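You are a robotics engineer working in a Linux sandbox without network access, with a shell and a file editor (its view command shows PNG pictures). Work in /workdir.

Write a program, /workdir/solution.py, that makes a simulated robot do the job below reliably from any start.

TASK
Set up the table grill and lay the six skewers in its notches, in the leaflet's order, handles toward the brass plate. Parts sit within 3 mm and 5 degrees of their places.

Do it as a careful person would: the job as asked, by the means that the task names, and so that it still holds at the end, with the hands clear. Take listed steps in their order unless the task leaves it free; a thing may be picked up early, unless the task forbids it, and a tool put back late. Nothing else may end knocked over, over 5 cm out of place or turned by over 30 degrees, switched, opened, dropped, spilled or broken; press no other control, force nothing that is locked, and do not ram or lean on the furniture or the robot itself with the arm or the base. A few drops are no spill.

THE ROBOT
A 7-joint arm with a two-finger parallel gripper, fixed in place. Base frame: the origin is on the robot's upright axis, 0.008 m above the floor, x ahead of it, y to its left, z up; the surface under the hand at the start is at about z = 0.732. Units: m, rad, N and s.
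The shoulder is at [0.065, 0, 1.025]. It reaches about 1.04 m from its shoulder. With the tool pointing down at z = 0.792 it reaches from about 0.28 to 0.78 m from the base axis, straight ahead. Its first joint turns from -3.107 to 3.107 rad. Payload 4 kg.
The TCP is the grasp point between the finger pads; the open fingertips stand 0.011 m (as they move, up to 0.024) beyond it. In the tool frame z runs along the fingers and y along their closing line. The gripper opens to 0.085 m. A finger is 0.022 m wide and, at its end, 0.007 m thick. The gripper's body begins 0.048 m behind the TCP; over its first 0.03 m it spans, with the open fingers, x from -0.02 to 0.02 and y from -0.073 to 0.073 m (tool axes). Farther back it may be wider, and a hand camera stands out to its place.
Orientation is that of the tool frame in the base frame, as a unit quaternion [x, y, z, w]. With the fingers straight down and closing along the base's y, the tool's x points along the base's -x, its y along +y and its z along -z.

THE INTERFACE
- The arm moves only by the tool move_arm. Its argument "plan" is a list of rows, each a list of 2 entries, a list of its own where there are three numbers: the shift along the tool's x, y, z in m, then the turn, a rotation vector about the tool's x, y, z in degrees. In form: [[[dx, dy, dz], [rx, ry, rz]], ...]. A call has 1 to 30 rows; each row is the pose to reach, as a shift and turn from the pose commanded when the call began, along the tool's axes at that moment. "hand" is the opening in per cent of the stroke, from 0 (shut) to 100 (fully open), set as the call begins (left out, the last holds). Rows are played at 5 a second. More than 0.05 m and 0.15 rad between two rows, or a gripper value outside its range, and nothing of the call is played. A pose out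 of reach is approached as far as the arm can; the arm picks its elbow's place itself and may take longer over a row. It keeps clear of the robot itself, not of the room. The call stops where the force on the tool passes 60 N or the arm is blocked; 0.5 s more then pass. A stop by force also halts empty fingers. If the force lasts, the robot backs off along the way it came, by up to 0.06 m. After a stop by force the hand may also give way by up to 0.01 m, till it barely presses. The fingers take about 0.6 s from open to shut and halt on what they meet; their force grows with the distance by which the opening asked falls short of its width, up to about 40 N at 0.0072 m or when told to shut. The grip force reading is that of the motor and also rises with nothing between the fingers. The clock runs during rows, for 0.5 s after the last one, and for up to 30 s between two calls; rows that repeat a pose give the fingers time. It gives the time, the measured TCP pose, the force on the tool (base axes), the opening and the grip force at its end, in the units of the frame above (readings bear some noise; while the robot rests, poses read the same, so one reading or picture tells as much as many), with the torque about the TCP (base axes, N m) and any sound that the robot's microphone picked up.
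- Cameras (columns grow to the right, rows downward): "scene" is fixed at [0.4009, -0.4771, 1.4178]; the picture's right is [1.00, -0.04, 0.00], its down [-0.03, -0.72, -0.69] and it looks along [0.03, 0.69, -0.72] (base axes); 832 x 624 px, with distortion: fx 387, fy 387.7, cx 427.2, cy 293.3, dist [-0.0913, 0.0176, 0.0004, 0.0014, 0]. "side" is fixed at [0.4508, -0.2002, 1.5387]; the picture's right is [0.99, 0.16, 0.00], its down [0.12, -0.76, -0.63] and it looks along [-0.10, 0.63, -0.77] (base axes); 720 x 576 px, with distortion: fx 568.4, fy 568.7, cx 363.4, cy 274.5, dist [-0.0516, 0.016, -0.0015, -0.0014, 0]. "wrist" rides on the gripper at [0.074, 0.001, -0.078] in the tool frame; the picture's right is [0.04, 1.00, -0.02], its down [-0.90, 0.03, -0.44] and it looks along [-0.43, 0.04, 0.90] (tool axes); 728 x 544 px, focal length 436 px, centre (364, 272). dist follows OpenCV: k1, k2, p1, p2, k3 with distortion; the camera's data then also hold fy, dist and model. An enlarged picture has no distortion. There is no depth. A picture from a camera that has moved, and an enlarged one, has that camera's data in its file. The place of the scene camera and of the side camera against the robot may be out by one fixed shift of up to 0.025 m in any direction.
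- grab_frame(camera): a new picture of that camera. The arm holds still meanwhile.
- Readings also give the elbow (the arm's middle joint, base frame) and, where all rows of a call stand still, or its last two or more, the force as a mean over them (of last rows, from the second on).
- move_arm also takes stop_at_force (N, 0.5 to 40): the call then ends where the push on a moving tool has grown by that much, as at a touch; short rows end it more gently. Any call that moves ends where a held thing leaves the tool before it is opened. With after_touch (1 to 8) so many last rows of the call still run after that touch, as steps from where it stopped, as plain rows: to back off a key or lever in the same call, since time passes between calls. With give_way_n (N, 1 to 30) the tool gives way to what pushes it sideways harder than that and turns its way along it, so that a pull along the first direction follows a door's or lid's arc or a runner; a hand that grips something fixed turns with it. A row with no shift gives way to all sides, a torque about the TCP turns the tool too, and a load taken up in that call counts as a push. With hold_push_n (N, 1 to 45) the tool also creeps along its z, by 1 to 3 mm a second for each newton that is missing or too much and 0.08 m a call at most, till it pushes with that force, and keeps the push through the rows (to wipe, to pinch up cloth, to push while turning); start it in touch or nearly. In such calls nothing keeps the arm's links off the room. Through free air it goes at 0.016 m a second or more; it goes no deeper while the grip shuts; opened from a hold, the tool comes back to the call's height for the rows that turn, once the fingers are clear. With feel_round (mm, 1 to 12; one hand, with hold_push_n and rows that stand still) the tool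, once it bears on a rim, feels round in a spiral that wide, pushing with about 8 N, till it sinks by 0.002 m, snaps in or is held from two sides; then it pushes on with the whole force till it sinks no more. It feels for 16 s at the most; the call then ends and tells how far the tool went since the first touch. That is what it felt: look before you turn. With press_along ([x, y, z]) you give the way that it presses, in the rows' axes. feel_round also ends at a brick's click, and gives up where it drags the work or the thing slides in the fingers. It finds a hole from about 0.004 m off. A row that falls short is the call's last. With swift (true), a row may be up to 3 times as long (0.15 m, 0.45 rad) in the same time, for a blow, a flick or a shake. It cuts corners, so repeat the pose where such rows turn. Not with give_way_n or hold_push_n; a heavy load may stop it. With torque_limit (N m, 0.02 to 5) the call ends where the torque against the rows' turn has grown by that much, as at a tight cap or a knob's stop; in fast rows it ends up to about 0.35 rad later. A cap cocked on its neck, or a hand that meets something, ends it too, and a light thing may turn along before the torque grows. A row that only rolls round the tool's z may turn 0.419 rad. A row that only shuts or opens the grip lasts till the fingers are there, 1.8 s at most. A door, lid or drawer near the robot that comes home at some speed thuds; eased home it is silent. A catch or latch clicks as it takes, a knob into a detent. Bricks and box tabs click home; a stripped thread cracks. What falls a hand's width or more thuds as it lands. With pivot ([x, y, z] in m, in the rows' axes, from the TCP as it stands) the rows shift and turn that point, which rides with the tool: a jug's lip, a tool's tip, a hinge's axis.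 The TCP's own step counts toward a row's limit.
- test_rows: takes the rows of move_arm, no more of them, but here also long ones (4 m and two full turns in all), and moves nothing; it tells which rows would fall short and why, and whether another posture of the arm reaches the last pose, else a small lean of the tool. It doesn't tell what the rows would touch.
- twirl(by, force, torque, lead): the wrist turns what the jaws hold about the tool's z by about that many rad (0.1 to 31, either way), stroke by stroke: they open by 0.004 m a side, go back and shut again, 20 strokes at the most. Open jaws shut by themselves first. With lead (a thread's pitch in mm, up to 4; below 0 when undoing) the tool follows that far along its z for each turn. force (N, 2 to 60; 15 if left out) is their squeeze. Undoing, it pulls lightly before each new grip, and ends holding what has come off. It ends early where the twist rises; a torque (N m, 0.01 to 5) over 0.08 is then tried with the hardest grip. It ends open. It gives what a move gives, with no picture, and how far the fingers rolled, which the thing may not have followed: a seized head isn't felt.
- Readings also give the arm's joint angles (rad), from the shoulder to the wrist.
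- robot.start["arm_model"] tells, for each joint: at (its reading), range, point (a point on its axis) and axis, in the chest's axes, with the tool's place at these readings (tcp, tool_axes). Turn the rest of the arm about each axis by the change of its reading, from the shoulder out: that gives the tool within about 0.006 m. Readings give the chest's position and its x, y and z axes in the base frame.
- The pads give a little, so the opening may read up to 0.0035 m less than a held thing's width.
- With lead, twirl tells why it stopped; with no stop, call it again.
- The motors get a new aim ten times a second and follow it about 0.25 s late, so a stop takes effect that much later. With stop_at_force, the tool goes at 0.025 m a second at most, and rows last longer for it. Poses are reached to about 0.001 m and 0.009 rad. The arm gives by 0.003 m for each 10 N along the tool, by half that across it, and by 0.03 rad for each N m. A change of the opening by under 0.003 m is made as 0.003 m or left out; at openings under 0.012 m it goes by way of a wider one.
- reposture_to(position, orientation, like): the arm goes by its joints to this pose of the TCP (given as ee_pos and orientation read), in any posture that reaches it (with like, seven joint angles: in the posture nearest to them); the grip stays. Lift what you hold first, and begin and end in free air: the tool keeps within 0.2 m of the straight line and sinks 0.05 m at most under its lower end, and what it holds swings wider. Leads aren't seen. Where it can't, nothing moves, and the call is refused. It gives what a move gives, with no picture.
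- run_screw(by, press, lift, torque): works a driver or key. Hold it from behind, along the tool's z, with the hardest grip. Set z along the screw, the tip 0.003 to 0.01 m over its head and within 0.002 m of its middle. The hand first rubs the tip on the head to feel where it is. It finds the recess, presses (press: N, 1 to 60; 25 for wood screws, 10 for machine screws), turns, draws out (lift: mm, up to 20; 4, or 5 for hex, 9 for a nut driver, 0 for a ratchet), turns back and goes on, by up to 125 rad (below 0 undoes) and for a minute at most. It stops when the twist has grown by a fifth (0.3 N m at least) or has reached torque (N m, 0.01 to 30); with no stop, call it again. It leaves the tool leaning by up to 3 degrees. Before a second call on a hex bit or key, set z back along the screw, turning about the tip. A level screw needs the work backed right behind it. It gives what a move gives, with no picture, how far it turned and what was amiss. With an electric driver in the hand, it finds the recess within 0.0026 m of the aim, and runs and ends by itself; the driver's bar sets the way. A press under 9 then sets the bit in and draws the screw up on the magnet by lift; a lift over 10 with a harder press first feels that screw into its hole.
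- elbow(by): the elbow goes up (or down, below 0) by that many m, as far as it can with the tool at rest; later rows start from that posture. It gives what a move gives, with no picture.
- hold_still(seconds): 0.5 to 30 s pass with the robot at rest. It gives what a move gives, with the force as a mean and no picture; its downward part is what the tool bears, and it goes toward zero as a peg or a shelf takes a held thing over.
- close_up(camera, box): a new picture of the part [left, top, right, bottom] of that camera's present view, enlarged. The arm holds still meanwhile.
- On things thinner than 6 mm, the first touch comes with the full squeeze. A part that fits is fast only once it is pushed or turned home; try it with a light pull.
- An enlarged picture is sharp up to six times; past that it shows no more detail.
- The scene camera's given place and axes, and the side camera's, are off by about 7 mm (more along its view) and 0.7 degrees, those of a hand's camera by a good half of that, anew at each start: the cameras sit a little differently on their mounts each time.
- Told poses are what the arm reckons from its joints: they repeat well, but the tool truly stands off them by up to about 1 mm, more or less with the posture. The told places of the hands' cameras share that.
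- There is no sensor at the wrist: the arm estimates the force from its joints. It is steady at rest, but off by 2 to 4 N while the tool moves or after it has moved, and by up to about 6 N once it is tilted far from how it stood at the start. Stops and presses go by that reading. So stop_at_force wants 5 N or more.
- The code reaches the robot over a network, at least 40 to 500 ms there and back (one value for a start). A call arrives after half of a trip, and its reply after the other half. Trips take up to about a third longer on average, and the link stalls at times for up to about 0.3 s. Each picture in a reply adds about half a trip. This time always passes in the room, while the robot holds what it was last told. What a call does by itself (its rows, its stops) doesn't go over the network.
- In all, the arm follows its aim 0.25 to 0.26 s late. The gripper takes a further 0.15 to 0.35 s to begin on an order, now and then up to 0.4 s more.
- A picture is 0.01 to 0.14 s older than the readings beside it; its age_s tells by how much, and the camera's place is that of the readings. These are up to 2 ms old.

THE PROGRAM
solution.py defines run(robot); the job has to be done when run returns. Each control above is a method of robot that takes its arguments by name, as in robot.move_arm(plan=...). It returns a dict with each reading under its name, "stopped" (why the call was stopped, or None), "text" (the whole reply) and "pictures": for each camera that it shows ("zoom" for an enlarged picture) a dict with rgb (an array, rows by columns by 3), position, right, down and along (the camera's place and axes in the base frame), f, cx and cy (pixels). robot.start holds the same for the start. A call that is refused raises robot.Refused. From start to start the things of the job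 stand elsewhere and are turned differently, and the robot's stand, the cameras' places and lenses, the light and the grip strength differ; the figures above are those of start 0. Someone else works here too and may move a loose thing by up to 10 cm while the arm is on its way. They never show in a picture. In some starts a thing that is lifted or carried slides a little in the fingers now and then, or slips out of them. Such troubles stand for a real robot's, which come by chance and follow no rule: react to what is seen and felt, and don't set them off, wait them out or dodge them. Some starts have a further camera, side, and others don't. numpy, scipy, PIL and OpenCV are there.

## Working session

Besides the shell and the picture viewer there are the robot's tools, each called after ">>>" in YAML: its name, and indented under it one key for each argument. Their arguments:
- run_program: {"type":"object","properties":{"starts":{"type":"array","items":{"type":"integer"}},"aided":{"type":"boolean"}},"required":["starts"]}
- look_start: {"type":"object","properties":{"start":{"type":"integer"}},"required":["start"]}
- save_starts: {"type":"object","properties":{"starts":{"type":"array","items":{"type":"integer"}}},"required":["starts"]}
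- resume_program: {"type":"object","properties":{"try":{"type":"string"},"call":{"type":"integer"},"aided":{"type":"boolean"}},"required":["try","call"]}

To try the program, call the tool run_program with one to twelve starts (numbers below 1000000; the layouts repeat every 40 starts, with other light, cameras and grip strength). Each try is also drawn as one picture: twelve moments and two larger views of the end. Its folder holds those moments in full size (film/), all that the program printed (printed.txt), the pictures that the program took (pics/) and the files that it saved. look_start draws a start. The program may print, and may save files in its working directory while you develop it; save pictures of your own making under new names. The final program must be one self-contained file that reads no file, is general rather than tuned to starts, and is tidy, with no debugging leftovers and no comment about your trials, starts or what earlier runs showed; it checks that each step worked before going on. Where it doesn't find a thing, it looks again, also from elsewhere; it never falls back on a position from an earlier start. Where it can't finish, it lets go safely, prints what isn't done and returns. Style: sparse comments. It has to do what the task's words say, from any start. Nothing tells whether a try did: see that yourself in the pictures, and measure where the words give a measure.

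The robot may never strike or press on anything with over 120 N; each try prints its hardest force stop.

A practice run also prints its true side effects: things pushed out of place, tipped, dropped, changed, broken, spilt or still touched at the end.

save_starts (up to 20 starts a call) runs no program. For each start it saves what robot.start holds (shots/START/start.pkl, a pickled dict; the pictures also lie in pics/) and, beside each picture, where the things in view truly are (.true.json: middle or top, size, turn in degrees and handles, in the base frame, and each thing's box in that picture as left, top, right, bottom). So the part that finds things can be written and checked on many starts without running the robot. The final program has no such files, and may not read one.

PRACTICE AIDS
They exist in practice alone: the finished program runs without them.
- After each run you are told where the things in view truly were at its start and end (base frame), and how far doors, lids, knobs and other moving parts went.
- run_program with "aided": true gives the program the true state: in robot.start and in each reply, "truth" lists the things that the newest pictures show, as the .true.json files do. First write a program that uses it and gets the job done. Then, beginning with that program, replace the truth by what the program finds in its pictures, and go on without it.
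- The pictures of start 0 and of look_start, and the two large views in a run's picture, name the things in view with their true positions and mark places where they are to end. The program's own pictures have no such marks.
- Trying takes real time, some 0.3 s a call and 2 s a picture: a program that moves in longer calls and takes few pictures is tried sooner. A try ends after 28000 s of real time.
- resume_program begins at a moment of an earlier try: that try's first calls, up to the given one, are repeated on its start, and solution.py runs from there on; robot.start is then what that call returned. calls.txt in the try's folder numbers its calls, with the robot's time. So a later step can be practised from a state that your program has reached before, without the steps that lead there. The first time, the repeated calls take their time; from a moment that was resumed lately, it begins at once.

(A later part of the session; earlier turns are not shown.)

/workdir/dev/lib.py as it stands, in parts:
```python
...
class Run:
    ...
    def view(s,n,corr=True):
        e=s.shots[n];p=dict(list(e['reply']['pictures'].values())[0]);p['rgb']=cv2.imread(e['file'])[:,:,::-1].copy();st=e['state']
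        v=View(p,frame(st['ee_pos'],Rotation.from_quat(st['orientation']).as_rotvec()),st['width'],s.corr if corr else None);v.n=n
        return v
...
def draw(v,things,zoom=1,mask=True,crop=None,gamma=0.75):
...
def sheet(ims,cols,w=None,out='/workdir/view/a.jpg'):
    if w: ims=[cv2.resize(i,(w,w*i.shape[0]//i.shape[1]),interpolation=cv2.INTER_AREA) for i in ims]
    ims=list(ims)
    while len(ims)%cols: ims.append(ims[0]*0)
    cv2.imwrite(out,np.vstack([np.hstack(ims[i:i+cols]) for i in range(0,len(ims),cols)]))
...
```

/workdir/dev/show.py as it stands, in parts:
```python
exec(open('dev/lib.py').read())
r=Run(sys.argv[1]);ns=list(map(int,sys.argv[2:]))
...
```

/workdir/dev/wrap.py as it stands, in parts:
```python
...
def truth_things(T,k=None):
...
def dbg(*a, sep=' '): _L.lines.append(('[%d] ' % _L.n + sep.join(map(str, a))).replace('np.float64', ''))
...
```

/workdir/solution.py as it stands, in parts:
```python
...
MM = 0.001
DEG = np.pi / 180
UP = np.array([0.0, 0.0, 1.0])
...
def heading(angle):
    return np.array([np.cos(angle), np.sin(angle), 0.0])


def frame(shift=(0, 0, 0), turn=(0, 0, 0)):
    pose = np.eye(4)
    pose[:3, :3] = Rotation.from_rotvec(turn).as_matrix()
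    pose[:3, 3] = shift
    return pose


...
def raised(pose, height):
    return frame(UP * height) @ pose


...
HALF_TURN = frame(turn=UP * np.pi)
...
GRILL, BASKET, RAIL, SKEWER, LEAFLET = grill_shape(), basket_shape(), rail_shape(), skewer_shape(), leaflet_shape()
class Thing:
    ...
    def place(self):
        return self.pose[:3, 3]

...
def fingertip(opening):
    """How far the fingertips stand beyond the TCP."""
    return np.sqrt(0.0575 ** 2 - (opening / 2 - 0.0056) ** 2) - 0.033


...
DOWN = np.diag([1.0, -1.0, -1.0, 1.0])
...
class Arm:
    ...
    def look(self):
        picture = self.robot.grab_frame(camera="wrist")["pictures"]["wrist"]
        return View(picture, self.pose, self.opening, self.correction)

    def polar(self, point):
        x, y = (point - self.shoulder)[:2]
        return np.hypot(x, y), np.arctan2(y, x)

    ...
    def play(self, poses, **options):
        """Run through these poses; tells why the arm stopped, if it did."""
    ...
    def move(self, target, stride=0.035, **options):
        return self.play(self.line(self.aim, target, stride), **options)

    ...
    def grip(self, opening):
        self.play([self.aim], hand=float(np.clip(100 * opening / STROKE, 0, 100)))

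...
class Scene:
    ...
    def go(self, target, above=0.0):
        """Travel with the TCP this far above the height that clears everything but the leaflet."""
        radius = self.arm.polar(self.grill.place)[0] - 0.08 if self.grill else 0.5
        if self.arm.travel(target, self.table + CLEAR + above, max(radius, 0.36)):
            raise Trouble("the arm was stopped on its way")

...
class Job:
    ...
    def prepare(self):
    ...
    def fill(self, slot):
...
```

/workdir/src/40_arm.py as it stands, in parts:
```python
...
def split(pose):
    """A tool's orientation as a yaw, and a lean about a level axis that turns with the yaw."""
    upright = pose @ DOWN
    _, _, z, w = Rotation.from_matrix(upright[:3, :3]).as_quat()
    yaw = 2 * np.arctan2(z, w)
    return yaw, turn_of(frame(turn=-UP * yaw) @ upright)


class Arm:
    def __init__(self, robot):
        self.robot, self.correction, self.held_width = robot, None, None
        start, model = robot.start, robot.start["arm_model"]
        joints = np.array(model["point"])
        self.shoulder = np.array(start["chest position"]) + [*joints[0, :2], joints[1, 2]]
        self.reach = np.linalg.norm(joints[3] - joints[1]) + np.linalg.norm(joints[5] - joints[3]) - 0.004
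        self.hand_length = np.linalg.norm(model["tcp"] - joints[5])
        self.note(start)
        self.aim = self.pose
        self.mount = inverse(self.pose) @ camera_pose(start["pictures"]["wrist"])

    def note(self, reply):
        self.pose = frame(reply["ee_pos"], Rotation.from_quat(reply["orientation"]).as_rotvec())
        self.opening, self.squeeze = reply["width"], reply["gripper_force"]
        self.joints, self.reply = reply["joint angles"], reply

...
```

```bash
cd /workdir && for s in 0 17 18 14; do echo "#### $s"; grep -E "==|TROUBLE|STOP|SOUND|SLID|placed|pinch|REFUSED|released|risen" runs/010_start$s/dbg.txt | grep -vE "(released|risen) (basket|rail)" | sed -e 's/\[ */[/g; s/  */ /g; s/\[.fill.,//; s/ v[01]\.[0-9]*//' | awk '/released|risen/{printf "%s:%s ", $2, ($NF ~ /tilt/ ? $NF : "0"); next} /pinch/{printf "p%s/%s/%s ", $3,$4*1000,$5; next} {print}' | cut -c1-170; done
```

```text
#### 0
[0] REFUSED reposture_to it found no way there; nothing moved
[25] == a basket basket s0.93 err[-0.4 -1. -0.5 -0.2] cost 0.1 -90 [0. 0. 0.] [0. 0. 53.] 36 [0. 0. 180.]
[40] SLID? 0.61 [(0.88), (0.61), (0.61), (0.14), (0.18), (0.19), (0.17)]
[45] placed [0.1 0.8 -0. ] [-0. -0. 0.1] basket s0.95 err[-0.3 -0.9 -0.5 0.1]
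[47] == a basket basket s0.91 err[0.2 0.3 -0.5 -0.1] cost 0.1 90 [0. 0. 0.] [0. 0. 53.] 36 [0. 0. 0.]
[70] placed [1.5 -0.5 -0. ] [0. -0. -0.1] basket s0.95 err[0.9 0.9 -0.5 -0.1]
[72] == a rail rail s0.86 err[-0.4 1. -0.5 -0.4] cost 0.3 0 [0. 0. 0.] [0. 0. 28.] 34 [0. 0. 0.]
[94] placed [-0.1 0.3 0. ] [0. -0. -0.1] rail s0.90 err[-0.3 -1.2 -0.8 -0.1]
[96] == a rail rail s0.85 err[-0.4 0.2 -0.5 -0.5] cost 0.3 0 [0. 0. 0.] [0. 0. 28.] 34 [0. 0. 0.]
[120] placed [-0. -0. 0.] [-0. -0. 0.1] rail s0.87 err[0.1 -0.8 -0.8 0. ]
[122] == skewer 1 (mince) mince s0.76 err[1.1 -0.1 -0.3 -0.9] cost 0.1 0 [0. 0. 0.] [-98. 0. 19.] 26 [0. 0. 0.]
p2.7/8.9/10.5 [128] STOP stopped in row 4: the held thing left the tool; the commanded pose is  'take', 'move', 'play']
[128] TROUBLE the part slipped out of the fingers
[136] == skewer 2 (chicken) chicken s0.74 err[-0.8 -0.5 -0.3 -0.6] cost 0.7 0 [0. 12. 0.] [-94. 0. 20.] 26 [0. 0. 0.]
p2.7/9.7/0.1 p3.3/7.3/0.0 p3.9/8.4/0.0 p4.6/6.5/0.0 [149] TROUBLE the fingers closed on nothing
[158] == skewer 2 (chicken) chicken s0.75 err[0.1 -0.1 -0.3 0.1] cost 2.2 0 [0. 0. 0.] [-90. 0. 19.] 19 [0. 0. 0.]
p2.7/10.8/5.4 released:tilt8 risen:tilt8 [183] placed [-0.2 -0.3 -0. ] [0. -0. 0.1] chicken s0.75 err[0.4 0.3 0.1 0. ] tilt8
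[185] == skewer 3 (pepper) pepper s0.76 err[-0.3 0.5 -0.3 -0.5] cost 0.4 0 [0. 6. 0.] [-96. 0. 20.] 26 [0. 0. 0.]
p2.7/10.8/7.9 released:tilt8 risen:tilt8 [207] placed [-0.4 -0.3 -0. ] [-0. -0. -0.2] pepper s0.70 err[-0.1 -0.7 0.1 -0.3] tilt8
[209] == skewer 4 (mince) mince s0.72 err[1.6 0.3 -0.3 -0.3] cost 0.1 0 [0. 0. 0.] [-98. 0. 19.] 26 [0. 0. 0.]
p2.7/9.7/2.8 p3.3/8.1/13.6 [218] SLID? 0.28 [(0.42), (0.4), (0.31), (0.43), (0.45), (0.45), (0.48)]
[220] SLID? 0.45 [(0.66), (0.62), (0.56), (0.61), (0.62), (0.64), (0.57)]
released:0 risen:0 [233] placed [-2. 0.2 0. ] [0. 0. -0.3] mince s0.83 err[-1.8 -38.5 0.1 -0.4] tilt8 WRONG KIND
[235] == skewer 5 (chicken) chicken s0.73 err[-0.4 -0.6 -0.3 0.1] cost 1.1 0 [0. 18. 0.] [-91. 0. 21.] 26 [0. 0. 0.]
p2.7/11.1/7.6 [243] SLID? 0.32 [(0.45), (0.45), (0.48), (0.45), (0.47), (0.42), (0.51)]
released:tilt8 risen:tilt8 [260] placed [-0.3 -0.1 -0. ] [0. -0. -0.1] chicken s0.71 err[0.1 0. 0.1 -0.2] tilt8
[262] == skewer 6 (pepper) pepper s0.77 err[-0.2 -1.3 -0.3 -0.7] cost 1.7 0 [0. 24. 0.] [-89. 0. 21.] 26 [0. 0. 0.]
p2.7/11.1/7.0 [270] SLID? 0.38 [(0.54), (0.47), (0.53), (0.51), (0.6), (0.54), (0.51)]
[273] SLID? 0.44 [(0.49), (0.48), (0.54), (0.55), (0.56), (0.5), (0.54)]
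released:tilt2 risen:tilt8 [285] placed [2.2 -1.5 -0. ] [-0. -0. -0.1] pepper s0.65 err[0.6 -2. 0.1 -0.2] tilt8
#### 17
[25] == a basket basket s0.94 err[0.9 0.7 -1.1 0.4] cost 0.0 -90 [0. 0. 0.] [0. 0. 53.] 36 [0. 0. 180.]
[40] SLID? 0.63 [(0.88), (0.88), (0.63), (0.57), (0.07), (0.08), (0.19)]
[45] placed [0. -0.4 -0. ] [-0. -0. 0.1] basket s0.94 err[1.1 0.3 -0.4 -0. ]
[47] == a basket basket s0.94 err[-0.7 0.1 -1.1 0.2] cost 0.1 -90 [0. 0. 0.] [0. 0. 53.] 36 [0. 0. 180.]
[63] SLID? 0.61 [(0.62), (0.62), (0.62), (0.07), (0.1), (0.11), (0.21)]
[68] placed [0.2 0.5 -0. ] [-0. 0. 0.3] basket s0.94 err[-1. -0.3 -0.4 0.2]
[70] == a rail rail s0.87 err[0.7 -0.6 -1.1 0.6] cost 13.2 180 [0. 0. 0.] [0. 0. 28.] 34 [3. 0. 0.]
[92] placed [0.1 0.1 0. ] [0. -0. 0.] rail s0.90 err[-0.7 -0.5 -1.1 -0.1]
[94] == a rail rail s0.89 err[0.6 -0.5 -1.1 -0. ] cost 0.3 180 [0. 0. 0.] [0. 0. 28.] 34 [0. 0. 0.]
[102] STOP stopped in row 5: the held thing left the tool; the commanded pose is ['put', 'go', 'travel', 'play']
[102] SOUND heard: thud
[102] TROUBLE the part slipped out of the fingers
[110] == skewer 1 (mince) mince s0.76 err[0.1 1.2 -1. 0.2] cost 2.8 0 [-7. 0. 0.] [-97. 2. 20.] 26 [0. 0. 0.]
[114] STOP stopped in row 3: the force on the tool changed by as much as was aske  'take', 'move', 'play']
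[114] TROUBLE the fingers met something
[122] == skewer 1 (mince) mince s0.75 err[-0.4 -0.4 -1. -0.4] cost 2.8 1 [7. 18. 0.] [-90. -3. 22.] 26 [0. 0. 0.]
p2.7/9.9/4.2 [130] SLID? 0.31 [(0.31), (0.37), (0.36), (0.37), (0.45), (0.45), (0.44)]
[133] SLID? 0.37 [(0.42), (0.41), (0.4), (0.46), (0.43), (0.47), (0.47)]
[142] SLID? 0.42 [(0.45), (0.4), (0.36), (0.35), (0.32), (0.43), (0.43)]
released:tilt11 risen:tilt11 [147] placed [0.7 -0.1 0. ] [-0. -0. -0.] mince s0.52 err[2.6 2.5 9.6 0.8] tilt11
[149] == skewer 2 (chicken) chicken s0.80 err[0. 1.4 -1. 0.2] cost 0.0 0 [0. 0. 0.] [-97. 0. 19.] 26 [0. 0. 0.]
p2.7/10.9/14.2 released:tilt11 risen:tilt11 [172] placed [1.3 -0.5 -0. ] [0. -0. 2.3] chicken s0.59 err[6. 0.7 7.6 3.1] tilt11
[174] == skewer 3 (pepper) pepper s0.80 err[0.9 1. -1. 0.2] cost 0.1 0 [0. 0. 0.] [-97. 0. 19.] 26 [0. 0. 0.]
p2.7/10.9/13.9 released:tilt12 risen:tilt12 [197] placed [0.4 -0.6 -0. ] [-0. -0. 0.7] pepper s0.46 err[-0.9 0.7 8.6 2.5] tilt12
[199] == skewer 4 (mince) mince s0.76 err[-0.1 1.2 -1. 0.2] cost 2.8 0 [-7. 0. 0.] [-97. 2. 20.] 26 [0. 0. 0.]
[203] STOP stopped in row 3: the force on the tool changed by as much as was aske  'take', 'move', 'play']
[203] TROUBLE the fingers met something
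[209] TROUBLE none
[217] == skewer 5 (chicken) chicken s0.81 err[0.3 0.8 -1. -0.3] cost 0.1 0 [0. 0. 0.] [-97. 0. 19.] 26 [0. 0. 0.]
p2.7/10.9/14.3 released:tilt15 risen:tilt15 [240] placed [0.8 1.6 0. ] [0. 0. -0.9] chicken s0.52 err[4.5 2.7 7.6 -0.1] tilt15
[242] == skewer 6 (pepper) pepper s0.83 err[0.3 -2. -1. -0.5] cost 4.0 180 [0. -18. 0.] [-90. -0. 21.] 26 [0. 0. 0.]
p2.7/10.9/7.7 released:tilt11 risen:tilt11 [266] placed [-3.3 -0.6 -0. ] [-0. -0. -0.9] pepper s0.51 err[-1.8 -0.2 9.6 -0.1] tilt11
#### 18
[25] == a basket basket s0.93 err[0.7 0.3 -0.6 0.2] cost 0.0 -90 [0. 0. 0.] [0. 0. 54.] 36 [0. 0. 0.]
[40] SLID? 0.61 [(0.62), (0.62), (0.34), (0.12), (0.14), (0.13), (0.21)]
[45] placed [-0.4 -1. -0. ] [0. -0. 0.2] basket s0.92 err[-0.2 -0.2 -0.7 -0. ]
[47] == a basket basket s0.93 err[0.8 -0.2 -0.6 0.1] cost 0.1 -90 [0. 0. 0.] [0. 0. 54.] 36 [0. 0. 0.]
[65] SLID? 0.63 [(0.63), (0.63), (0.59), (0.11), (0.16), (0.1), (0.16)]
[70] placed [0.3 -0.6 -0. ] [0. -0. -0.2] basket s0.94 err[0.7 0. -0.7 -0.4]
[72] == a rail rail s0.87 err[-0.8 0. -0.6 -0.3] cost 0.3 180 [0. 0. 0.] [0. 0. 28.] 34 [0. 0. 180.]
[96] placed [-0.1 -0. -0. ] [0. 0. 0.1] rail s0.90 err[0.3 -0. -0.3 0.1]
[98] == a rail rail s0.89 err[0.6 -0.3 -0.6 -0.2] cost 14.2 180 [0. 0. 0.] [0. 0. 28.] 34 [0. 6. 180.]
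[119] placed [-0. -0. 0.] [-0. 0. -0.] rail s0.93 err[-0.8 -0.1 -0.3 -0.1]
[121] == skewer 1 (mince) mince s0.76 err[0.3 -1.1 0.1 -0.1] cost 0.9 180 [0. -18. 0.] [-95. -0. 21.] 26 [0. 0. 0.]
p2.7/9.9/15.3 [127] STOP stopped in row 3: the held thing left the tool; the commanded pose is  'take', 'move', 'play']
[127] TROUBLE the part slipped out of the fingers
[135] == skewer 2 (chicken) chicken s0.76 err[0.4 -0.7 0.1 -0.1] cost 1.5 180 [0. -24. 0.] [-92. -0. 21.] 26 [0. 0. 0.]
p2.7/11.5/8.2 released:0 risen:0 [158] placed [-0.3 0.5 0. ] [0. 0. 0.3] chicken s0.77 err[0.3 -0.1 -0.7 0.2]
[160] == skewer 3 (pepper) pepper s0.80 err[0.2 0.4 0.1 -0.3] cost 2.6 180 [0. -12. 0.] [-97. -0. 20.] 26 [0. 0. 0.]
p2.7/11.5/9.4 released:tilt9 risen:tilt9 [185] placed [-1.7 -0. -0. ] [-0. -0. -0.7] pepper s0.72 err[-0.4 -0.7 -0.7 -0.8] tilt9
[187] == skewer 4 (mince) mince s0.77 err[0.5 -1. 0.1 -0.2] cost 1.3 180 [0. -18. 0.] [-95. -0. 21.] 26 [0. 0. 0.]
pstopped/0/row p2.7/8.7/0.0 p3.3/8.7/7.1 released:tilt70 risen:tilt65 [209] placed [-0.3 0.6 0. ] [0. 0. -0.] mince s0.78 err[0.5 -0.6 -0.7 -0.1] tilt65
[211] == skewer 5 (chicken) chicken s0.83 err[0.4 0.5 0.1 0.2] cost 7.9 180 [0. -12. 0.] [-89. -0. 20.] 19 [0. 0. 0.]
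p2.7/11.5/8.8 released:tilt9 risen:tilt9 [233] placed [-0.2 0.4 0. ] [-0. -0. 0.1] chicken s0.78 err[0.5 -0.1 -0.7 0. ] tilt9
[235] == skewer 6 (pepper) pepper s0.79 err[0. 0.4 0.1 0.2] cost 4.4 180 [0. -12. 0.] [-89. -0. 20.] 26 [0. 0. 0.]
p2.7/11.5/8.0 released:tilt9 risen:tilt9 [259] placed [-1.6 0.2 0. ] [0. -0. 0.2] pepper s0.67 err[-0.2 -0.4 -0.7 0.1] tilt9
#### 14
[0] REFUSED reposture_to it found no way there; nothing moved
[25] == a basket basket s0.91 err[-0. 0. -0.3 0.3] cost 0.5 -90 [0. -12. 0.] [-0. 4. 56.] 36 [0. 0. 180.]
[48] placed [0.2 0.9 -0. ] [-0. -0. 0.] basket s0.94 err[0.3 0.3 -0.1 -0. ]
[50] == a basket basket s0.94 err[0.5 0.5 -0.3 -0.4] cost 0.1 -90 [0. 0. 0.] [0. 0. 55.] 36 [0. 0. 180.]
[68] SLID? 0.61 [(0.88), (0.88), (0.61), (0.06), (0.06), (0.47), (0.17)]
[73] placed [0.2 0.8 -0. ] [-0. 0. -0.1] basket s0.95 err[1.2 -0.6 -0.1 -0.2]
[75] == a rail rail s0.85 err[-0.1 -0.4 -0.3 0.5] cost 1.1 0 [0. -18. 0.] [-7. 0. 31.] 34 [0. 0. 180.]
[97] placed [-0.2 0.3 -0. ] [0. -0. -0.2] rail s0.85 err[0.1 0.1 -1. -0.1]
[99] == a rail rail s0.84 err[0.7 -0.5 -0.3 -0.2] cost 0.2 0 [0. 0. 0.] [0. 0. 29.] 34 [0. 0. 180.]
[122] placed [0.4 0. 0. ] [-0. 0. -0.2] rail s0.88 err[1.1 -0.1 -1. -0. ]
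[124] == skewer 1 (mince) mince s0.74 err[-0.2 0.3 -0.4 0.1] cost 0.2 0 [0. 0. 0.] [-103. 0. 18.] 26 [0. 0. 0.]
p2.7/10.6/5.2 released:tilt27 risen:tilt27 [147] placed [0.4 -0.8 0. ] [-0. 0. -0.6] mince s0.70 err[-0.3 -1.1 -0.2 -0.4] tilt27
[149] == skewer 2 (chicken) chicken s0.82 err[-0.1 -0. -0.4 -0.2] cost 0.2 0 [0. 0. 0.] [-103. 0. 18.] 26 [0. 0. 0.]
p2.7/11.6/6.6 released:tilt9 risen:tilt9 [172] placed [1. 0.3 -0. ] [0. -0. -0.1] chicken s0.73 err[-0.7 -0.1 -0.2 0.1] tilt9
[174] == skewer 3 (pepper) pepper s0.77 err[0.2 -0.5 -0.4 -0.3] cost 2.1 0 [0. 18. 0.] [-104. 0. 21.] 26 [0. 0. 0.]
p2.7/11.6/9.6 [185] SLID? 0.38 [(0.59), (0.66), (0.67), (0.67), (0.6), (0.56), (0.56)]
[194] SLID? 0.44 [(0.72), (0.73), (0.45), (0.46), (0.45), (0.49), (0.47)]
released:tilt9 risen:tilt9 [199] placed [0.3 -0.2 0. ] [-0. 0. -0.] pepper s0.69 err[0.1 0.2 -0.2 0.1] tilt9
[201] == skewer 4 (mince) mince s0.74 err[0.9 0.5 -0.4 0.2] cost 3.9 0 [0. 24. 0.] [-94. 0. 21.] 26 [0. 0. 0.]
p2.7/9.9/9.3 [209] SLID? 0.31 [(0.38), (0.4), (0.42), (0.37), (0.35), (0.32), (0.4)]
[210] REFUSED move_arm row 1 steps farther than a row can; nothing moved
```

```bash
cd /workdir
cat > dev/log.py <<'E'
exec(open('dev/lib.py').read())
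r=Run(sys.argv[1]);a,b=map(int,sys.argv[2:4])
for e in r.log:
    if a<=e['n']<=b:
        R=e['reply'];kw=dict(e['kw']);p=kw.pop('plan',None)
        s='%d %s %s %s'%(e['n'],'/'.join(e['stack'][-3:-1]) or e['name'],'' if p is None else '%dr %s'%(len(p),(np.array(p[-1])*[[1e3],[1]]).ravel().round().astype(int)),{k:round(v,1) for k,v in kw.items() if isinstance(v,(int,float))} or '')
        if 'ee_pos' in R:
            s+=' @%s w%.1f g%.1f F%s t%.1f'%((np.array(R['ee_pos'])*1e3).round(1),R['width']*1e3,R['gripper_force'],R['force'],R['clock'])
            T=[t for t in R.get('truth') or [] if any(k in t['name'] for k in sys.argv[4:])]
            if T:
                t=min(T,key=lambda t:np.linalg.norm(np.array(t['centre'])-R['ee_pos']));s+=' | %s y%d t%d'%(t['centre'],t['yaw'],t['tilt'])
            x=[l for l in R['text'].split('\n') if l.split(':')[0] not in('clock','ee_pos','orientation','force','mean force','moment','width','gripper_force','joint angles','elbow','chest position','chest axes') and not l.startswith('joints allow')]
            if x: s+='\n      '+' / '.join(x)[:260]
        print(' '.join(s.split(' ')).replace('  ',' '))
E
python dev/log.py runs/010_start0 126 130 mince; python dev/log.py runs/010_start0 137 143 chicken;python dev/log.py runs/010_start18 125 128 mince; python dev/log.py runs/010_start17 100 104 rail; python dev/log.py runs/010_start17 111 115 mince; python dev/log.py runs/010_start14 208 210 mince; python dev/log.py runs/010_start18 189 195 mince; python dev/log.py runs/006_start0 31 35 basket
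```

```text
126 take/move 8r [ 0 0 30 0 0 0] {'stop_at_force': 8} @[153.9 633.5 763.9] w25.7 g0.0 F[0.7, 0.3, -0.1] t209.0 | [0.195, 0.693, 0.746] y-34 t0
127 pinch/grip 1r [0 0 0 0 0 0] {'hand': 10.2} @[153.9 633.7 764.2] w8.9 g10.5 F[0.5, 0.5, 0.1] t210.0 | [0.195, 0.693, 0.746] y-35 t0
128 take/move 4r [ 0  0 -30  0  0  0] @[154.1 633.8 795. ] w9.2 g0.1 F[0.6, -0.6, -0.8] t211.7 | [0.194, 0.691, 0.746] y-35 t0
   stopped in row 4: the held thing left the tool; the commanded pose is now the measured one
129 grab_frame 
130 release/grip 1r [0 0 0 0 0 0] {'hand': 35.3} @[154.1 633.8 795. ] w30.5 g0.0 F[0.4, -0.6, -1.2] t213.0 | [0.194, 0.691, 0.746] y-35 t0
137 go/travel 30r [ -38  31  29  10 -11 -150] @[152.2 629.1 895.7] w85.3 g0.0 F[1.1, -0.5, -0.4] t227.7 | [0.13, 0.7, 0.746] y144 t0
138 go/travel 8r [-96 61 92  0  0  0] @[171.6 755.9 826.3] w85.3 g0.1 F[1.4, -1.0, -2.1] t230.2 | [0.13, 0.7, 0.746] y144 t0
139 fill/take 
140 take/move 1r [ 6 0 29 0 0 0] {'hand': 30.6} @[171.3 755.9 795.8] w25.7 g0.1 F[-0.1, 0.1, -1.6] t231.7 | [0.164, 0.712, 0.746] y144 t0
141 take/move 8r [ 6 0 29 0 0 0] {'stop_at_force': 8} @[172.1 756.3 766.5] w25.7 g0.3 F[1.6, 1.0, -0.1] t233.9 | [0.164, 0.713, 0.746] y138 t0
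142 pinch/grip 1r [0 0 0 0 0 0] {'hand': 10.2} @[171.9 756.2 766. ] w9.7 g0.1 F[1.4, 0.9, -0.7] t235.1 | [0.164, 0.712, 0.746] y140 t0
143 release/grip 1r [0 0 0 0 0 0] {'hand': 30.6} @[171.9 756.2 766.1] w26.5 g0.0 F[1.2, 0.8, -0.7] t236.2 | [0.164, 0.713, 0.746] y134 t0
125 take/move 8r [-9 0 29 0 0 0] {'stop_at_force': 8} @[ 724. -309.1 768. ] w25.7 g0.1 F[1.2, 1.3, -0.2] t209.5 | [0.657, -0.297, 0.747] y79 t0
126 pinch/grip 1r [0 0 0 0 0 0] {'hand': 10.6} @[ 723.8 -309.1 767.9] w9.9 g15.3 F[1.1, 1.9, -1.0] t210.8 | [0.656, -0.296, 0.747] y79 t0
127 take/move 3r [ 9  0 -29  0  0  0] @[ 724.5 -309.3 798.3] w4.3 g0.1 F[0.5, 0.3, 0.0] t211.8 | [0.658, -0.297, 0.747] y79 t0
   stopped in row 3: the held thing left the tool; the commanded pose is now the measured one
128 grab_frame 
100 take/move 3r [ 0  0 -30  0  0  0] @[444.4 187.7 800.6] w13.3 g33.4 F[-0.3, -0.5, -2.7] t171.3 | [0.445, 0.186, 0.786] y123 t0
101 fill/take 
102 go/travel 30r [-126 -196 -142  0  0 179] @[451.3 197.5 907.4] w0.0 g25.4 F[-1.8, 0.7, 0.7] t172.9 | [0.466, 0.203, 0.749] y122 t90
   heard: thud / stopped in row 5: the held thing left the tool; the commanded pose is now the measured one
103 grab_frame 
104 release/grip 1r [0 0 0 0 0 0] {'hand': 35.3} @[451.5 197.3 907.4] w30.1 g0.0 F[-1.9, 0.5, 1.1] t174.2 | [0.466, 0.203, 0.749] y122 t90
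111 go/travel 9r [-57  8 89 -5 -19 -10] @[468.7 481.5 835.4] w85.3 g0.0 F[-2.0, 0.7, 0.2] t187.1 | [0.51, 0.542, 0.757] y-31 t0
112 fill/take 
113 take/move 1r [ 0 -4 30 0 0 0] {'hand': 30.6} @[488.6 472.2 833.7] w30.7 g14.8 F[10.4, -15.4, 35.2] t188.7 | [0.51, 0.542, 0.757] y-31 t0
114 take/move 16r [ -3 -31 53  3 -1 -1] {'stop_at_force': 8} @[489.3 473.3 833.1] w25.7 g0.0 F[0.0, -0.4, 1.3] t189.9 | [0.51, 0.542, 0.757] y-31 t0
   stopped in row 3: the force on the tool changed by as much as was asked; the commanded pose now lies on the row's line, as far along as the tool got
115 grab_frame 
208 take/move 3r [-12  0 -27  0  0  0] @[203.3 797.6 801.7] w9.9 g9.6 F[-0.9, 0.4, 1.8] t354.6 | [0.157, 0.752, 0.765] y134 t12
209 fill/take 
210 go/travel 30r [ 63 -240 -174  60  0 134] @[279.2 538.4 936.4] w9.9 g10.0 F[-2.3, -0.7, -1.7] t362.6 | [0.29, 0.603, 0.898] y-9 t14
   out of reach, approached as far as the arm can: row 30 (row 30: joint 6 at its end (1 is at the shoulder); short by 0.003 m and 0.07 rad)
189 fill/take 
190 take/move 1r [-10  0 28  0  0  0] {'hand': 30.6} @[839.5 181.2 798.9] w26.0 g0.0 F[1.9, 2.4, -1.4] t300.4 | [0.772, 0.19, 0.747] y82 t0
191 take/move 8r [-9 0 29 0 0 0] {'stop_at_force': 8} @[839.5 181.2 768.2] w26.0 g0.0 F[1.4, 2.3, -0.4] t302.6 | [0.772, 0.19, 0.747] y82 t0
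192 pinch/grip 1r [0 0 0 0 0 0] {'hand': 10.6} @[839.5 181.2 768.4] w8.7 g0.0 F[1.4, 2.4, -0.6] t304.8 | [0.772, 0.19, 0.747] y82 t0
   stopped in row 1: the held thing left the tool; the commanded pose is now the measured one
193 release/grip 1r [0 0 0 0 0 0] {'hand': 30.6} @[839.5 181.2 768.5] w26.0 g0.1 F[1.4, 2.3, -0.6] t305.8 | [0.772, 0.19, 0.747] y82 t0
194 pinch/grip 1r [0 0 0 0 0 0] {'hand': 9.9} @[839.5 181.2 768.5] w8.7 g7.1 F[1.3, 2.3, -0.4] t307.1 | [0.772, 0.19, 0.747] y82 t0
195 take/move 3r [ 9  0 -28  0  0  0] @[839.3 180.9 797.9] w8.7 g6.8 F[2.9, 2.1, -1.6] t308.3 | [0.772, 0.19, 0.766] y82 t9
31 take/grip 1r [0 0 0 0 0 0] {'hand': 0.0} @[541.9 181.7 784.7] w13.2 g39.6 F[1.8, -1.3, 1.3] t67.0 | [0.541, 0.181, 0.756] y139 t0
32 fill/take 
33 take/move 4r [ 0  0 -30  0  0  0] @[542.3 182.2 814.8] w13.2 g39.6 F[2.5, -0.8, -2.3] t68.5 | [0.541, 0.182, 0.786] y139 t0
34 go/travel 20r [ 132 -426 -132  0  0 -20] @[307.6 560.9 946.9] w13.2 g39.3 F[1.1, -0.8, -2.6] t73.0 | [0.307, 0.56, 0.905] y159 t1
35 fill/put 
```

```bash
cd /workdir && cat > dev/show.py <<'E'
exec(open('dev/lib.py').read())
ims=[]
for a in sys.argv[1:]:
    if not a.isdigit(): r=Run('runs/'+a);continue
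    n=min([n for n in r.shots if n>=int(a)]);ims.append(draw(r.view(n),[],mask=False))
cols=2 if len(ims)<5 else 3 if len(ims)<10 else 4
sheet(ims,cols,{2:728,3:560,4:450}[cols])
E
python dev/show.py 010_start17 104 112 114 130 010_start0 149 218 243 270 285
```

```text
(no output)
```

View /workdir/view/a.jpg

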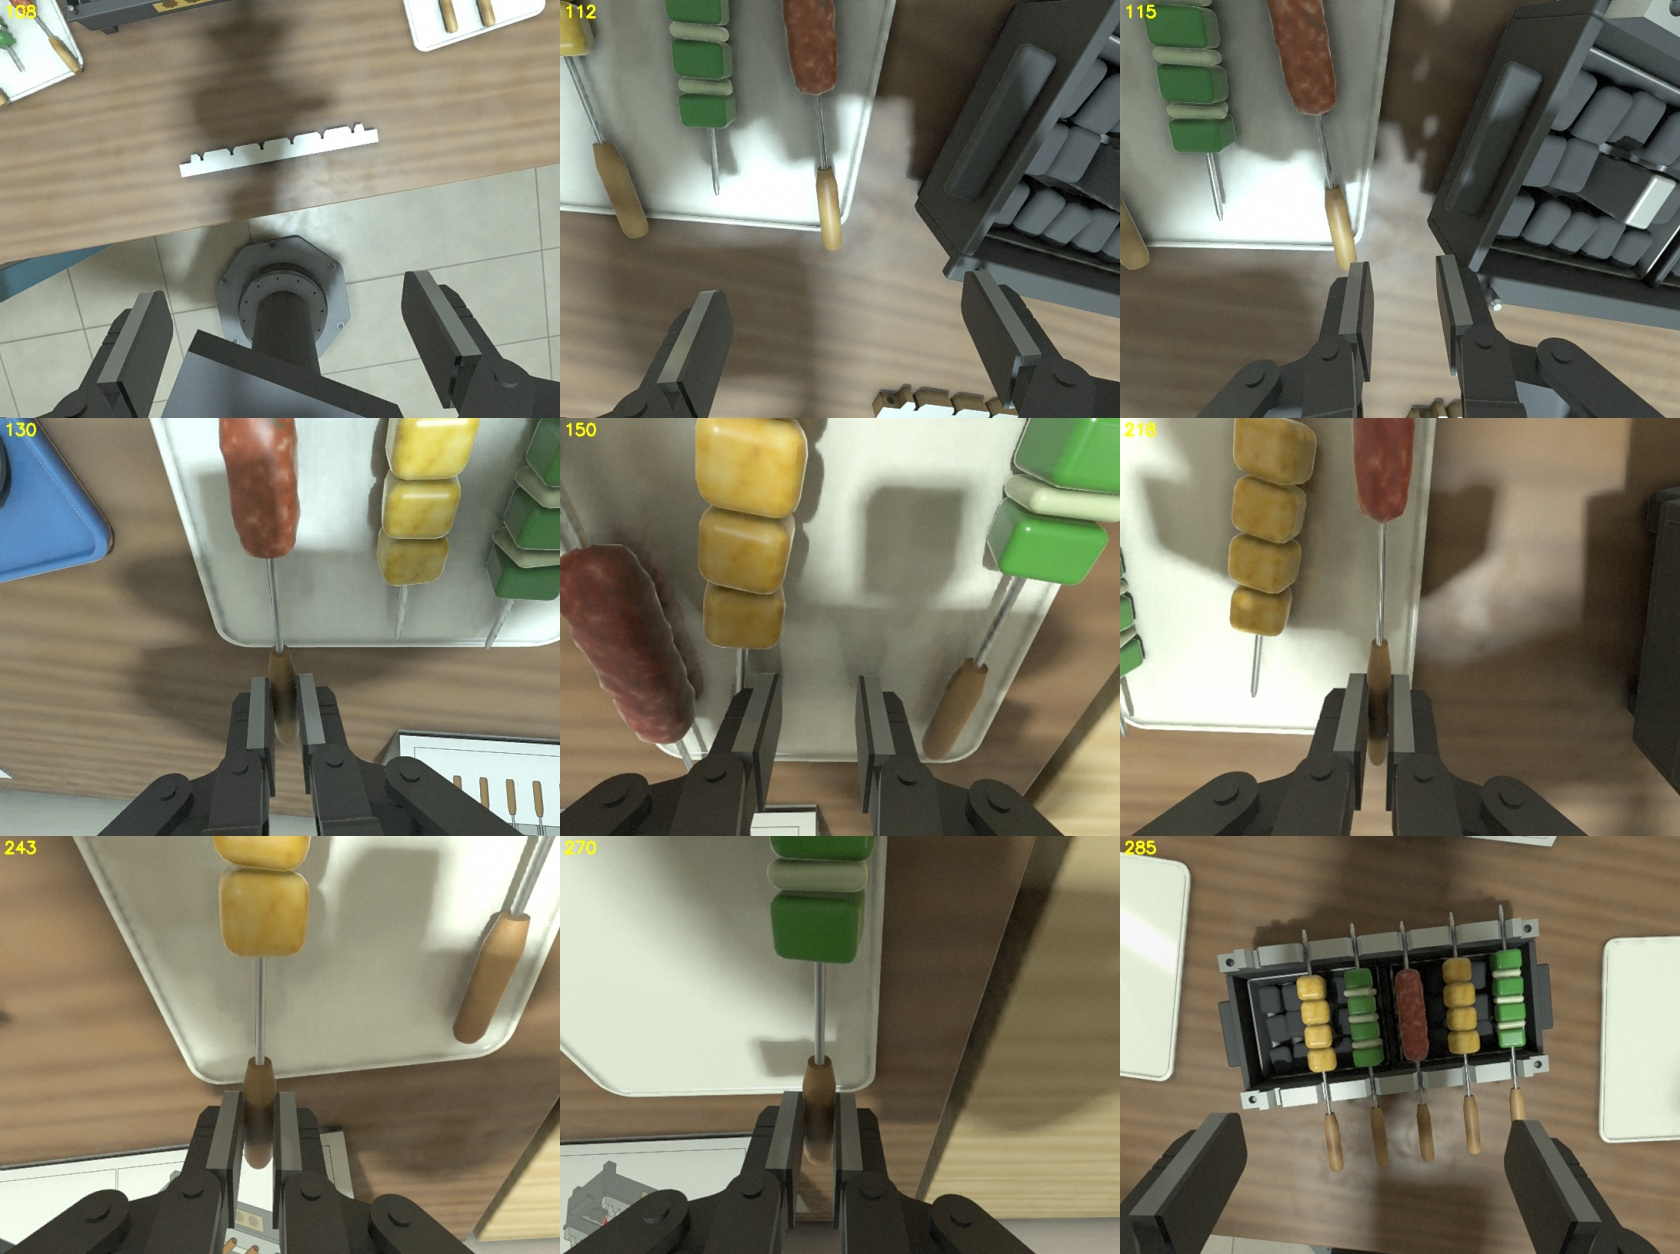

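```bash
cd /workdir
grep -h "check grill" runs/010_start{18,14}/dbg.txt | awk '{print $1,$5,$6,$7,$8,$9,$10,$11}' | awk 'NR<9||(NR>19&&NR<28)'; grep -h "in hand" runs/010_start{0,18,14}/dbg.txt | grep -E "mince|chicken|pepper" | grep -E "tilt([2-9]|1[0-9])" | cut -c1-150
cat > dev/exp_rail.py <<'E'

def run(robot):
    job = Job(robot); job.prepare(); arm, scene = job.arm, job.scene; k = scene.scale
    rail = max([t for t in scene.loose if t.shape is RAIL], key=lambda t: arm.polar(t.place)[0])
    other = [t for t in scene.loose if t.shape is RAIL and t is not rail][0]
    job.rails = []; scene.loose.remove(other); job.fill(job.slots[2])
    rail = other
    def now():
        arm.look()
        return min([t for t in truth_things(_L.truth, _L.k) if t.shape is RAIL], key=lambda t: t.place[2])
    P = rail.pose
    if P[:3, 1] @ heading(arm.polar(rail.place)[1]) < 0: P = P @ HALF_TURN
    W = 0.06
    def tool(P, y, z, side):   # inner tip edge of the finger on that side at (y,z)
        return P @ frame((0, y - side * W / 2, z + fingertip(W))) @ DOWN
    def knock(P):
        scene.go(tool(P, -0.012, 0.06, -1)); arm.grip(W); arm.move(tool(P, -0.012, 0.022, -1), 0.01)
        arm.move(tool(P, 0.012, 0.024, -1), 0.002); arm.move(tool(P, 0.012, 0.07, -1), 0.01)
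        t = now(); dbg('knocked', t.raw)
        return t
    t = knock(P)
    for h, slide, step in ((10, 6, 5), (10, 20, 5), (6, 20, 5), (12, 30, 20), (10, 40, 40)):
        yaw = t.raw['yaw'] * DEG
        if heading(yaw) @ P[:3, 0] < 0: yaw += np.pi
        Q = frame([*t.raw['centre'][:2], scene.table], UP * yaw)
        if t.tilt < 45: t = knock(Q); Q = frame([*t.raw['centre'][:2], scene.table], UP * yaw)
        Q = Q @ frame((0, -0.013 * k, 0))
        arm.move(tool(Q, 0.032, 0.06, 1)); arm.move(tool(Q, 0.031, h * MM * k, 1), 0.01)
        path = []
        for a in range(0, 81, step):
            c, s = np.cos(a * DEG), np.sin(a * DEG)
            path.append(tool(Q, (26 * c - h * s - slide * a / 80 - 1) * MM * k, (26 * s + h * c) * MM * k - a / 80 * MM, 1))
        n = len(path) // 2
        arm.play(path[:n]) if step == 5 else None
        if step == 5: dbg('half', now().raw, arm.reply['force'])
        arm.play(path[n:] if step == 5 else path)
        arm.move(raised(arm.aim, 0.04)); t = now(); dbg('after', h, slide, step, t.raw)
E
cat src/*.py dev/exp_rail.py dev/wrap.py > solution.py
```

```text
[34] s0.82 v0.33 err[ 0.9 -0.6 -0.6 -0.1]
[45] s0.91 v1.00 err[ 0.8 0.3 -0.6 -0.2]
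[56] s0.87 v0.60 err[ 0.5 0.2 -0.6 -0.3]
[70] s0.92 v1.00 err[ 1. 0.2 -0.6 -0.2]
[82] s0.88 v0.51 err[ 0.7 0.3 -0.6 -0.2]
[96] s0.89 v1.00 err[ 0.5 0. -0.6 -0.1]
[108] s0.86 v0.49 err[ 0.1 0.5 -0.6 -0.
[119] s0.90 v1.00 err[ 0.8 0.1 -0.6 -0.1]
[48] s0.92 v0.96 err[ 1. -0. -0.3 -0.1]
[59] s0.80 v0.53 err[ 0.6 0.6 -0.3 0.
[73] s0.92 v0.96 err[ 1. -0.3 -0.3 -0.1]
[84] s0.86 v0.41 err[ 0.9 0. -0.3 -0.1]
[97] s0.81 v0.97 err[ 0.5 0.2 -0.3 0.1]
[108] s0.87 v0.48 err[ 0.7 0.9 -0.3 -0.1]
[122] s0.81 v0.98 err[ 0.9 0.5 -0.3 0.1]
[133] s0.84 v0.25 err[ 1.7 0.4 -0.3 0.1]
[228] in hand [-0.  -0.4  0. ] [-0.   0.   0.5] mince s0.70 v0.37 err[ 3.2  0.2 -0.1  0.5] tilt2 12.3
[243] in hand [ -5.5   0.5 -17. ] [-0.  -4.  -0.4] chicken s0.51 v0.55 err[-4.8  0.5 -5.1 -0.3] tilt9 7.9
[246] in hand [ 0.   0.3 -0. ] [ 0. -0. -0.] chicken s0.50 v0.41 err[ 2.7 -0.2 13.5  0.2] tilt11 8.0
[249] in hand [-0.1 -0.4  0.1] [ 0.   0.1 -0.1] chicken s0.54 v0.41 err[ 0.8 -0.3  6.9  0.1] tilt6 8.0
[255] in hand [ 0.   0.4 -0. ] [-0.  -0.  -0.3] chicken s0.69 v0.41 err[ 0.7 -0.7 -0.7 -0.3] tilt2 8.4
[270] in hand [ -0.3   0.5 -12.6] [-0.  -0.7 -0.3] pepper s0.60 v0.49 err[-0.3  0.1  3.7  0. ] tilt13 6.5
[273] in hand [ -0.9  -0.2 -11.4] [-0.   1.5 -0.4] pepper s0.56 v0.44 err[ 3.6  0.1 17.   0.3] tilt23 6.3
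[276] in hand [ 0.   0.2 -0. ] [-0.  0.  0.] pepper s0.52 v0.44 err[-0.9 -0.1  1.4 -0.1] tilt10 16.3
[280] in hand [-0.  0.  0.] [-0.   0.   0.1] pepper s0.45 v0.44 err[-1.6  0.9 -7.5  0.2] tilt4 16.1
[142] in hand [ 0.2 -0.2  0. ] [0.  0.  0.1] chicken s0.71 v0.23 err[ 3.4 -0.9 17.1  0.2] tilt13 8.3
[144] in hand [0.2 0.2 0. ] [-0.   0.   0.1] chicken s0.65 v0.23 err[ 3.6 -0.8 21.1  0.2] tilt17 8.0
[147] in hand [-0.1  0.1 -0. ] [ 0.  -0.   0.1] chicken s0.82 v0.23 err[ 0.8 -1.1  7.7 -0.2] tilt6 7.7
[196] in hand [ 0.   0.2 -0. ] [-0.   0.  -0.3] mince s0.55 v0.17 err[ 1.9 -0.2 11.3 -0.3] tilt9 6.8
[198] in hand [0.2 0.3 0.1] [-0.   0.  -0.2] mince s0.81 v0.17 err[ 3.3 -0.8 14.7 -0.4] tilt11 7.3
[201] in hand [-0.1 -0.1 -0.1] [ 0.  -0.  -0.1] mince s0.75 v0.18 err[ 1.5 -0.   7.6 -0.2] tilt6 7.0
[219] in hand [-0.1 -0.1 -0. ] [-0.  -0.   0.1] chicken s0.91 v0.34 err[0.4 1.1 3.7 0.3] tilt2 8.3
[222] in hand [-0.1 -0.1 -0. ] [ 0.  -0.   0.3] chicken s0.88 v0.34 err[ 0.8 -0.   4.2  0.1] tilt4 8.4
[225] in hand [-0.1  0.4 -0.1] [ 0.  -0.1 -0.1] chicken s0.88 v0.35 err[ 1.1 -0.1  5.4  0.7] tilt4 7.9
[243] in hand [ 0.  -0.1 -0. ] [-0.  -0.   0.2] pepper s0.77 v0.34 err[1.2 0.6 7.3 0.4] tilt6 8.1
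[246] in hand [-0.1 -0.3 -0. ] [-0.  -0.   0.4] pepper s0.87 v0.34 err[ 2.  -0.5  7.   0.2] tilt6 7.6
[249] in hand [ 0.   0.4 -0. ] [-0.  -0.   0.1] pepper s0.85 v0.34 err[ 1.5 -0.4  7.1  0. ] tilt6 8.1
[254] in hand [-0.1 -0.1 -0. ] [-0.  -0.   0.1] pepper s0.75 v0.34 err[ 1.4 -1.  -0.8 -0.3] tilt6 7.9
[133] in hand [ 0.1  0.5 -0. ] [ 0.  -0.   0.2] mince s0.57 v0.40 err[-0.9  0.1  5.6  0.4] tilt8 4.4
[136] in hand [-0.  -0.1 -0. ] [-0.  -0.   0.2] mince s0.61 v0.40 err[-1.1  0.1  5.8  0.2] tilt7 4.1
[182] in hand [-0.   0.1  0. ] [0. 0. 0.] pepper s0.49 v0.38 err[-0.4 -0.4  8.3 -0.1] tilt6 10.6
[185] in hand [ 0.3  0.2 -8.3] [-0.   2.1  0.1] pepper s0.67 v0.42 err[ 0.3 -0.2  2.4  0.3] tilt7 10.0
[188] in hand [ 0.1  0.3 -0.1] [ 0.  -0.   0.1] pepper s0.71 v0.42 err[ 0.1 -0.1  3.5 -0.1] tilt5 9.5
[194] in hand [-2.5 -0.2 -1.1] [0.  0.8 0. ] pepper s0.73 v0.40 err[-3.  -0.4 -3.8 -0.1] tilt2 9.9
[209] in hand [ 0.3  0.2 -5.9] [ 0.   1.6 -0.2] mince s0.42 v0.40 err[ 3.2 -0.7 10.5  0.1] tilt13 9.6
```

>>> run_program:
  starts: [4]
  aided: true

```text
start 4: the program ran to its end; ended at 154 s after 90 calls; force stops 0; side effects: none; picture: runs/011_start4/film.png
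truly, at the start (base frame, m): table grill middle [0.413, 0.387, 0.782], turned -34.0 degrees; charcoal basket middle [0.106, 0.421, 0.765], turned -14.0 degrees; charcoal basket middle [0.502, 0.061, 0.765], turned -46.0 degrees; notched rail middle [0.23, 0.288, 0.754], turned -28.0 degrees; notched rail middle [0.34, 0.275, 0.754], turned -49.0 degrees; mince skewer middle [0.265, 0.534, 0.756], turned 116.0 degrees; chicken skewer middle [0.249, 0.595, 0.756], turned 140.0 degrees; pepper skewer middle [0.55, 0.263, 0.756], turned -54.0 degrees; mince skewer middle [0.627, 0.198, 0.756], turned 136.0 degrees; chicken skewer middle [0.188, 0.614, 0.756], turned -59.0 degrees; pepper skewer middle [0.604, 0.253, 0.756], turned 139.0 degrees; oblong plate middle [0.249, 0.586, 0.745], turned -47.0 degrees
truly, at the end (base frame, m): table grill middle [0.413, 0.387, 0.782], turned -34.0 degrees; charcoal basket middle [0.106, 0.421, 0.765], turned -14.0 degrees; charcoal basket middle [0.502, 0.061, 0.765], turned -46.0 degrees; notched rail middle [0.218, 0.266, 0.749], turned -28.0 degrees; notched rail middle [0.442, 0.431, 0.823], turned 146.0 degrees; mince skewer middle [0.265, 0.534, 0.756], turned 116.0 degrees; chicken skewer middle [0.249, 0.595, 0.756], turned 140.0 degrees; pepper skewer middle [0.55, 0.263, 0.756], turned -54.0 degrees; mince skewer middle [0.627, 0.198, 0.756], turned 136.0 degrees; chicken skewer middle [0.188, 0.614, 0.756], turned -59.0 degrees; pepper skewer middle [0.604, 0.253, 0.756], turned 139.0 degrees; oblong plate middle [0.249, 0.586, 0.745], turned -47.0 degrees; oblong plate middle [0.602, 0.232, 0.745], turned -41.0 degrees
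real 110 s, cpu 17 s, 90 calls
```

```bash
cd /workdir && grep -E "knock|half|after|STOP|SOUND" runs/011_*/dbg.txt | sed "s/'name': 'notched rail', //; s/'size[^]]*], //" | cut -c1-200
```

```text
[53] knocked {'centre': [0.233, 0.293, 0.754], 'yaw': -28.0, 'tilt': 0, 'foot_top_z': [0.742, 0.766]}
[59] knocked {'centre': [0.234, 0.295, 0.754], 'yaw': -27.0, 'tilt': 0, 'foot_top_z': [0.742, 0.766]}
[63] half {'centre': [0.231, 0.29, 0.755], 'yaw': -28.0, 'tilt': 10, 'foot_top_z': [0.742, 0.768]} [0.1, 1.1, -0.6]
[66] after 10 6 5 {'centre': [0.225, 0.279, 0.749], 'yaw': -28.0, 'tilt': 90, 'foot_top_z': [0.742, 0.755]}
[70] half {'centre': [0.224, 0.277, 0.749], 'yaw': -28.0, 'tilt': 90, 'foot_top_z': [0.742, 0.755]} [0.7, 0.4, 0.0]
[73] after 10 20 5 {'centre': [0.224, 0.277, 0.749], 'yaw': -28.0, 'tilt': 90, 'foot_top_z': [0.742, 0.755]}
[77] half {'centre': [0.222, 0.271, 0.749], 'yaw': -28.0, 'tilt': 90, 'foot_top_z': [0.742, 0.755]} [-0.5, 0.6, -2.4]
[80] after 6 20 5 {'centre': [0.222, 0.271, 0.749], 'yaw': -28.0, 'tilt': 90, 'foot_top_z': [0.742, 0.755]}
[85] after 12 30 20 {'centre': [0.221, 0.271, 0.749], 'yaw': -28.0, 'tilt': 90, 'foot_top_z': [0.742, 0.755]}
[90] after 10 40 40 {'centre': [0.218, 0.266, 0.749], 'yaw': -28.0, 'tilt': 90, 'foot_top_z': [0.742, 0.755]}
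```

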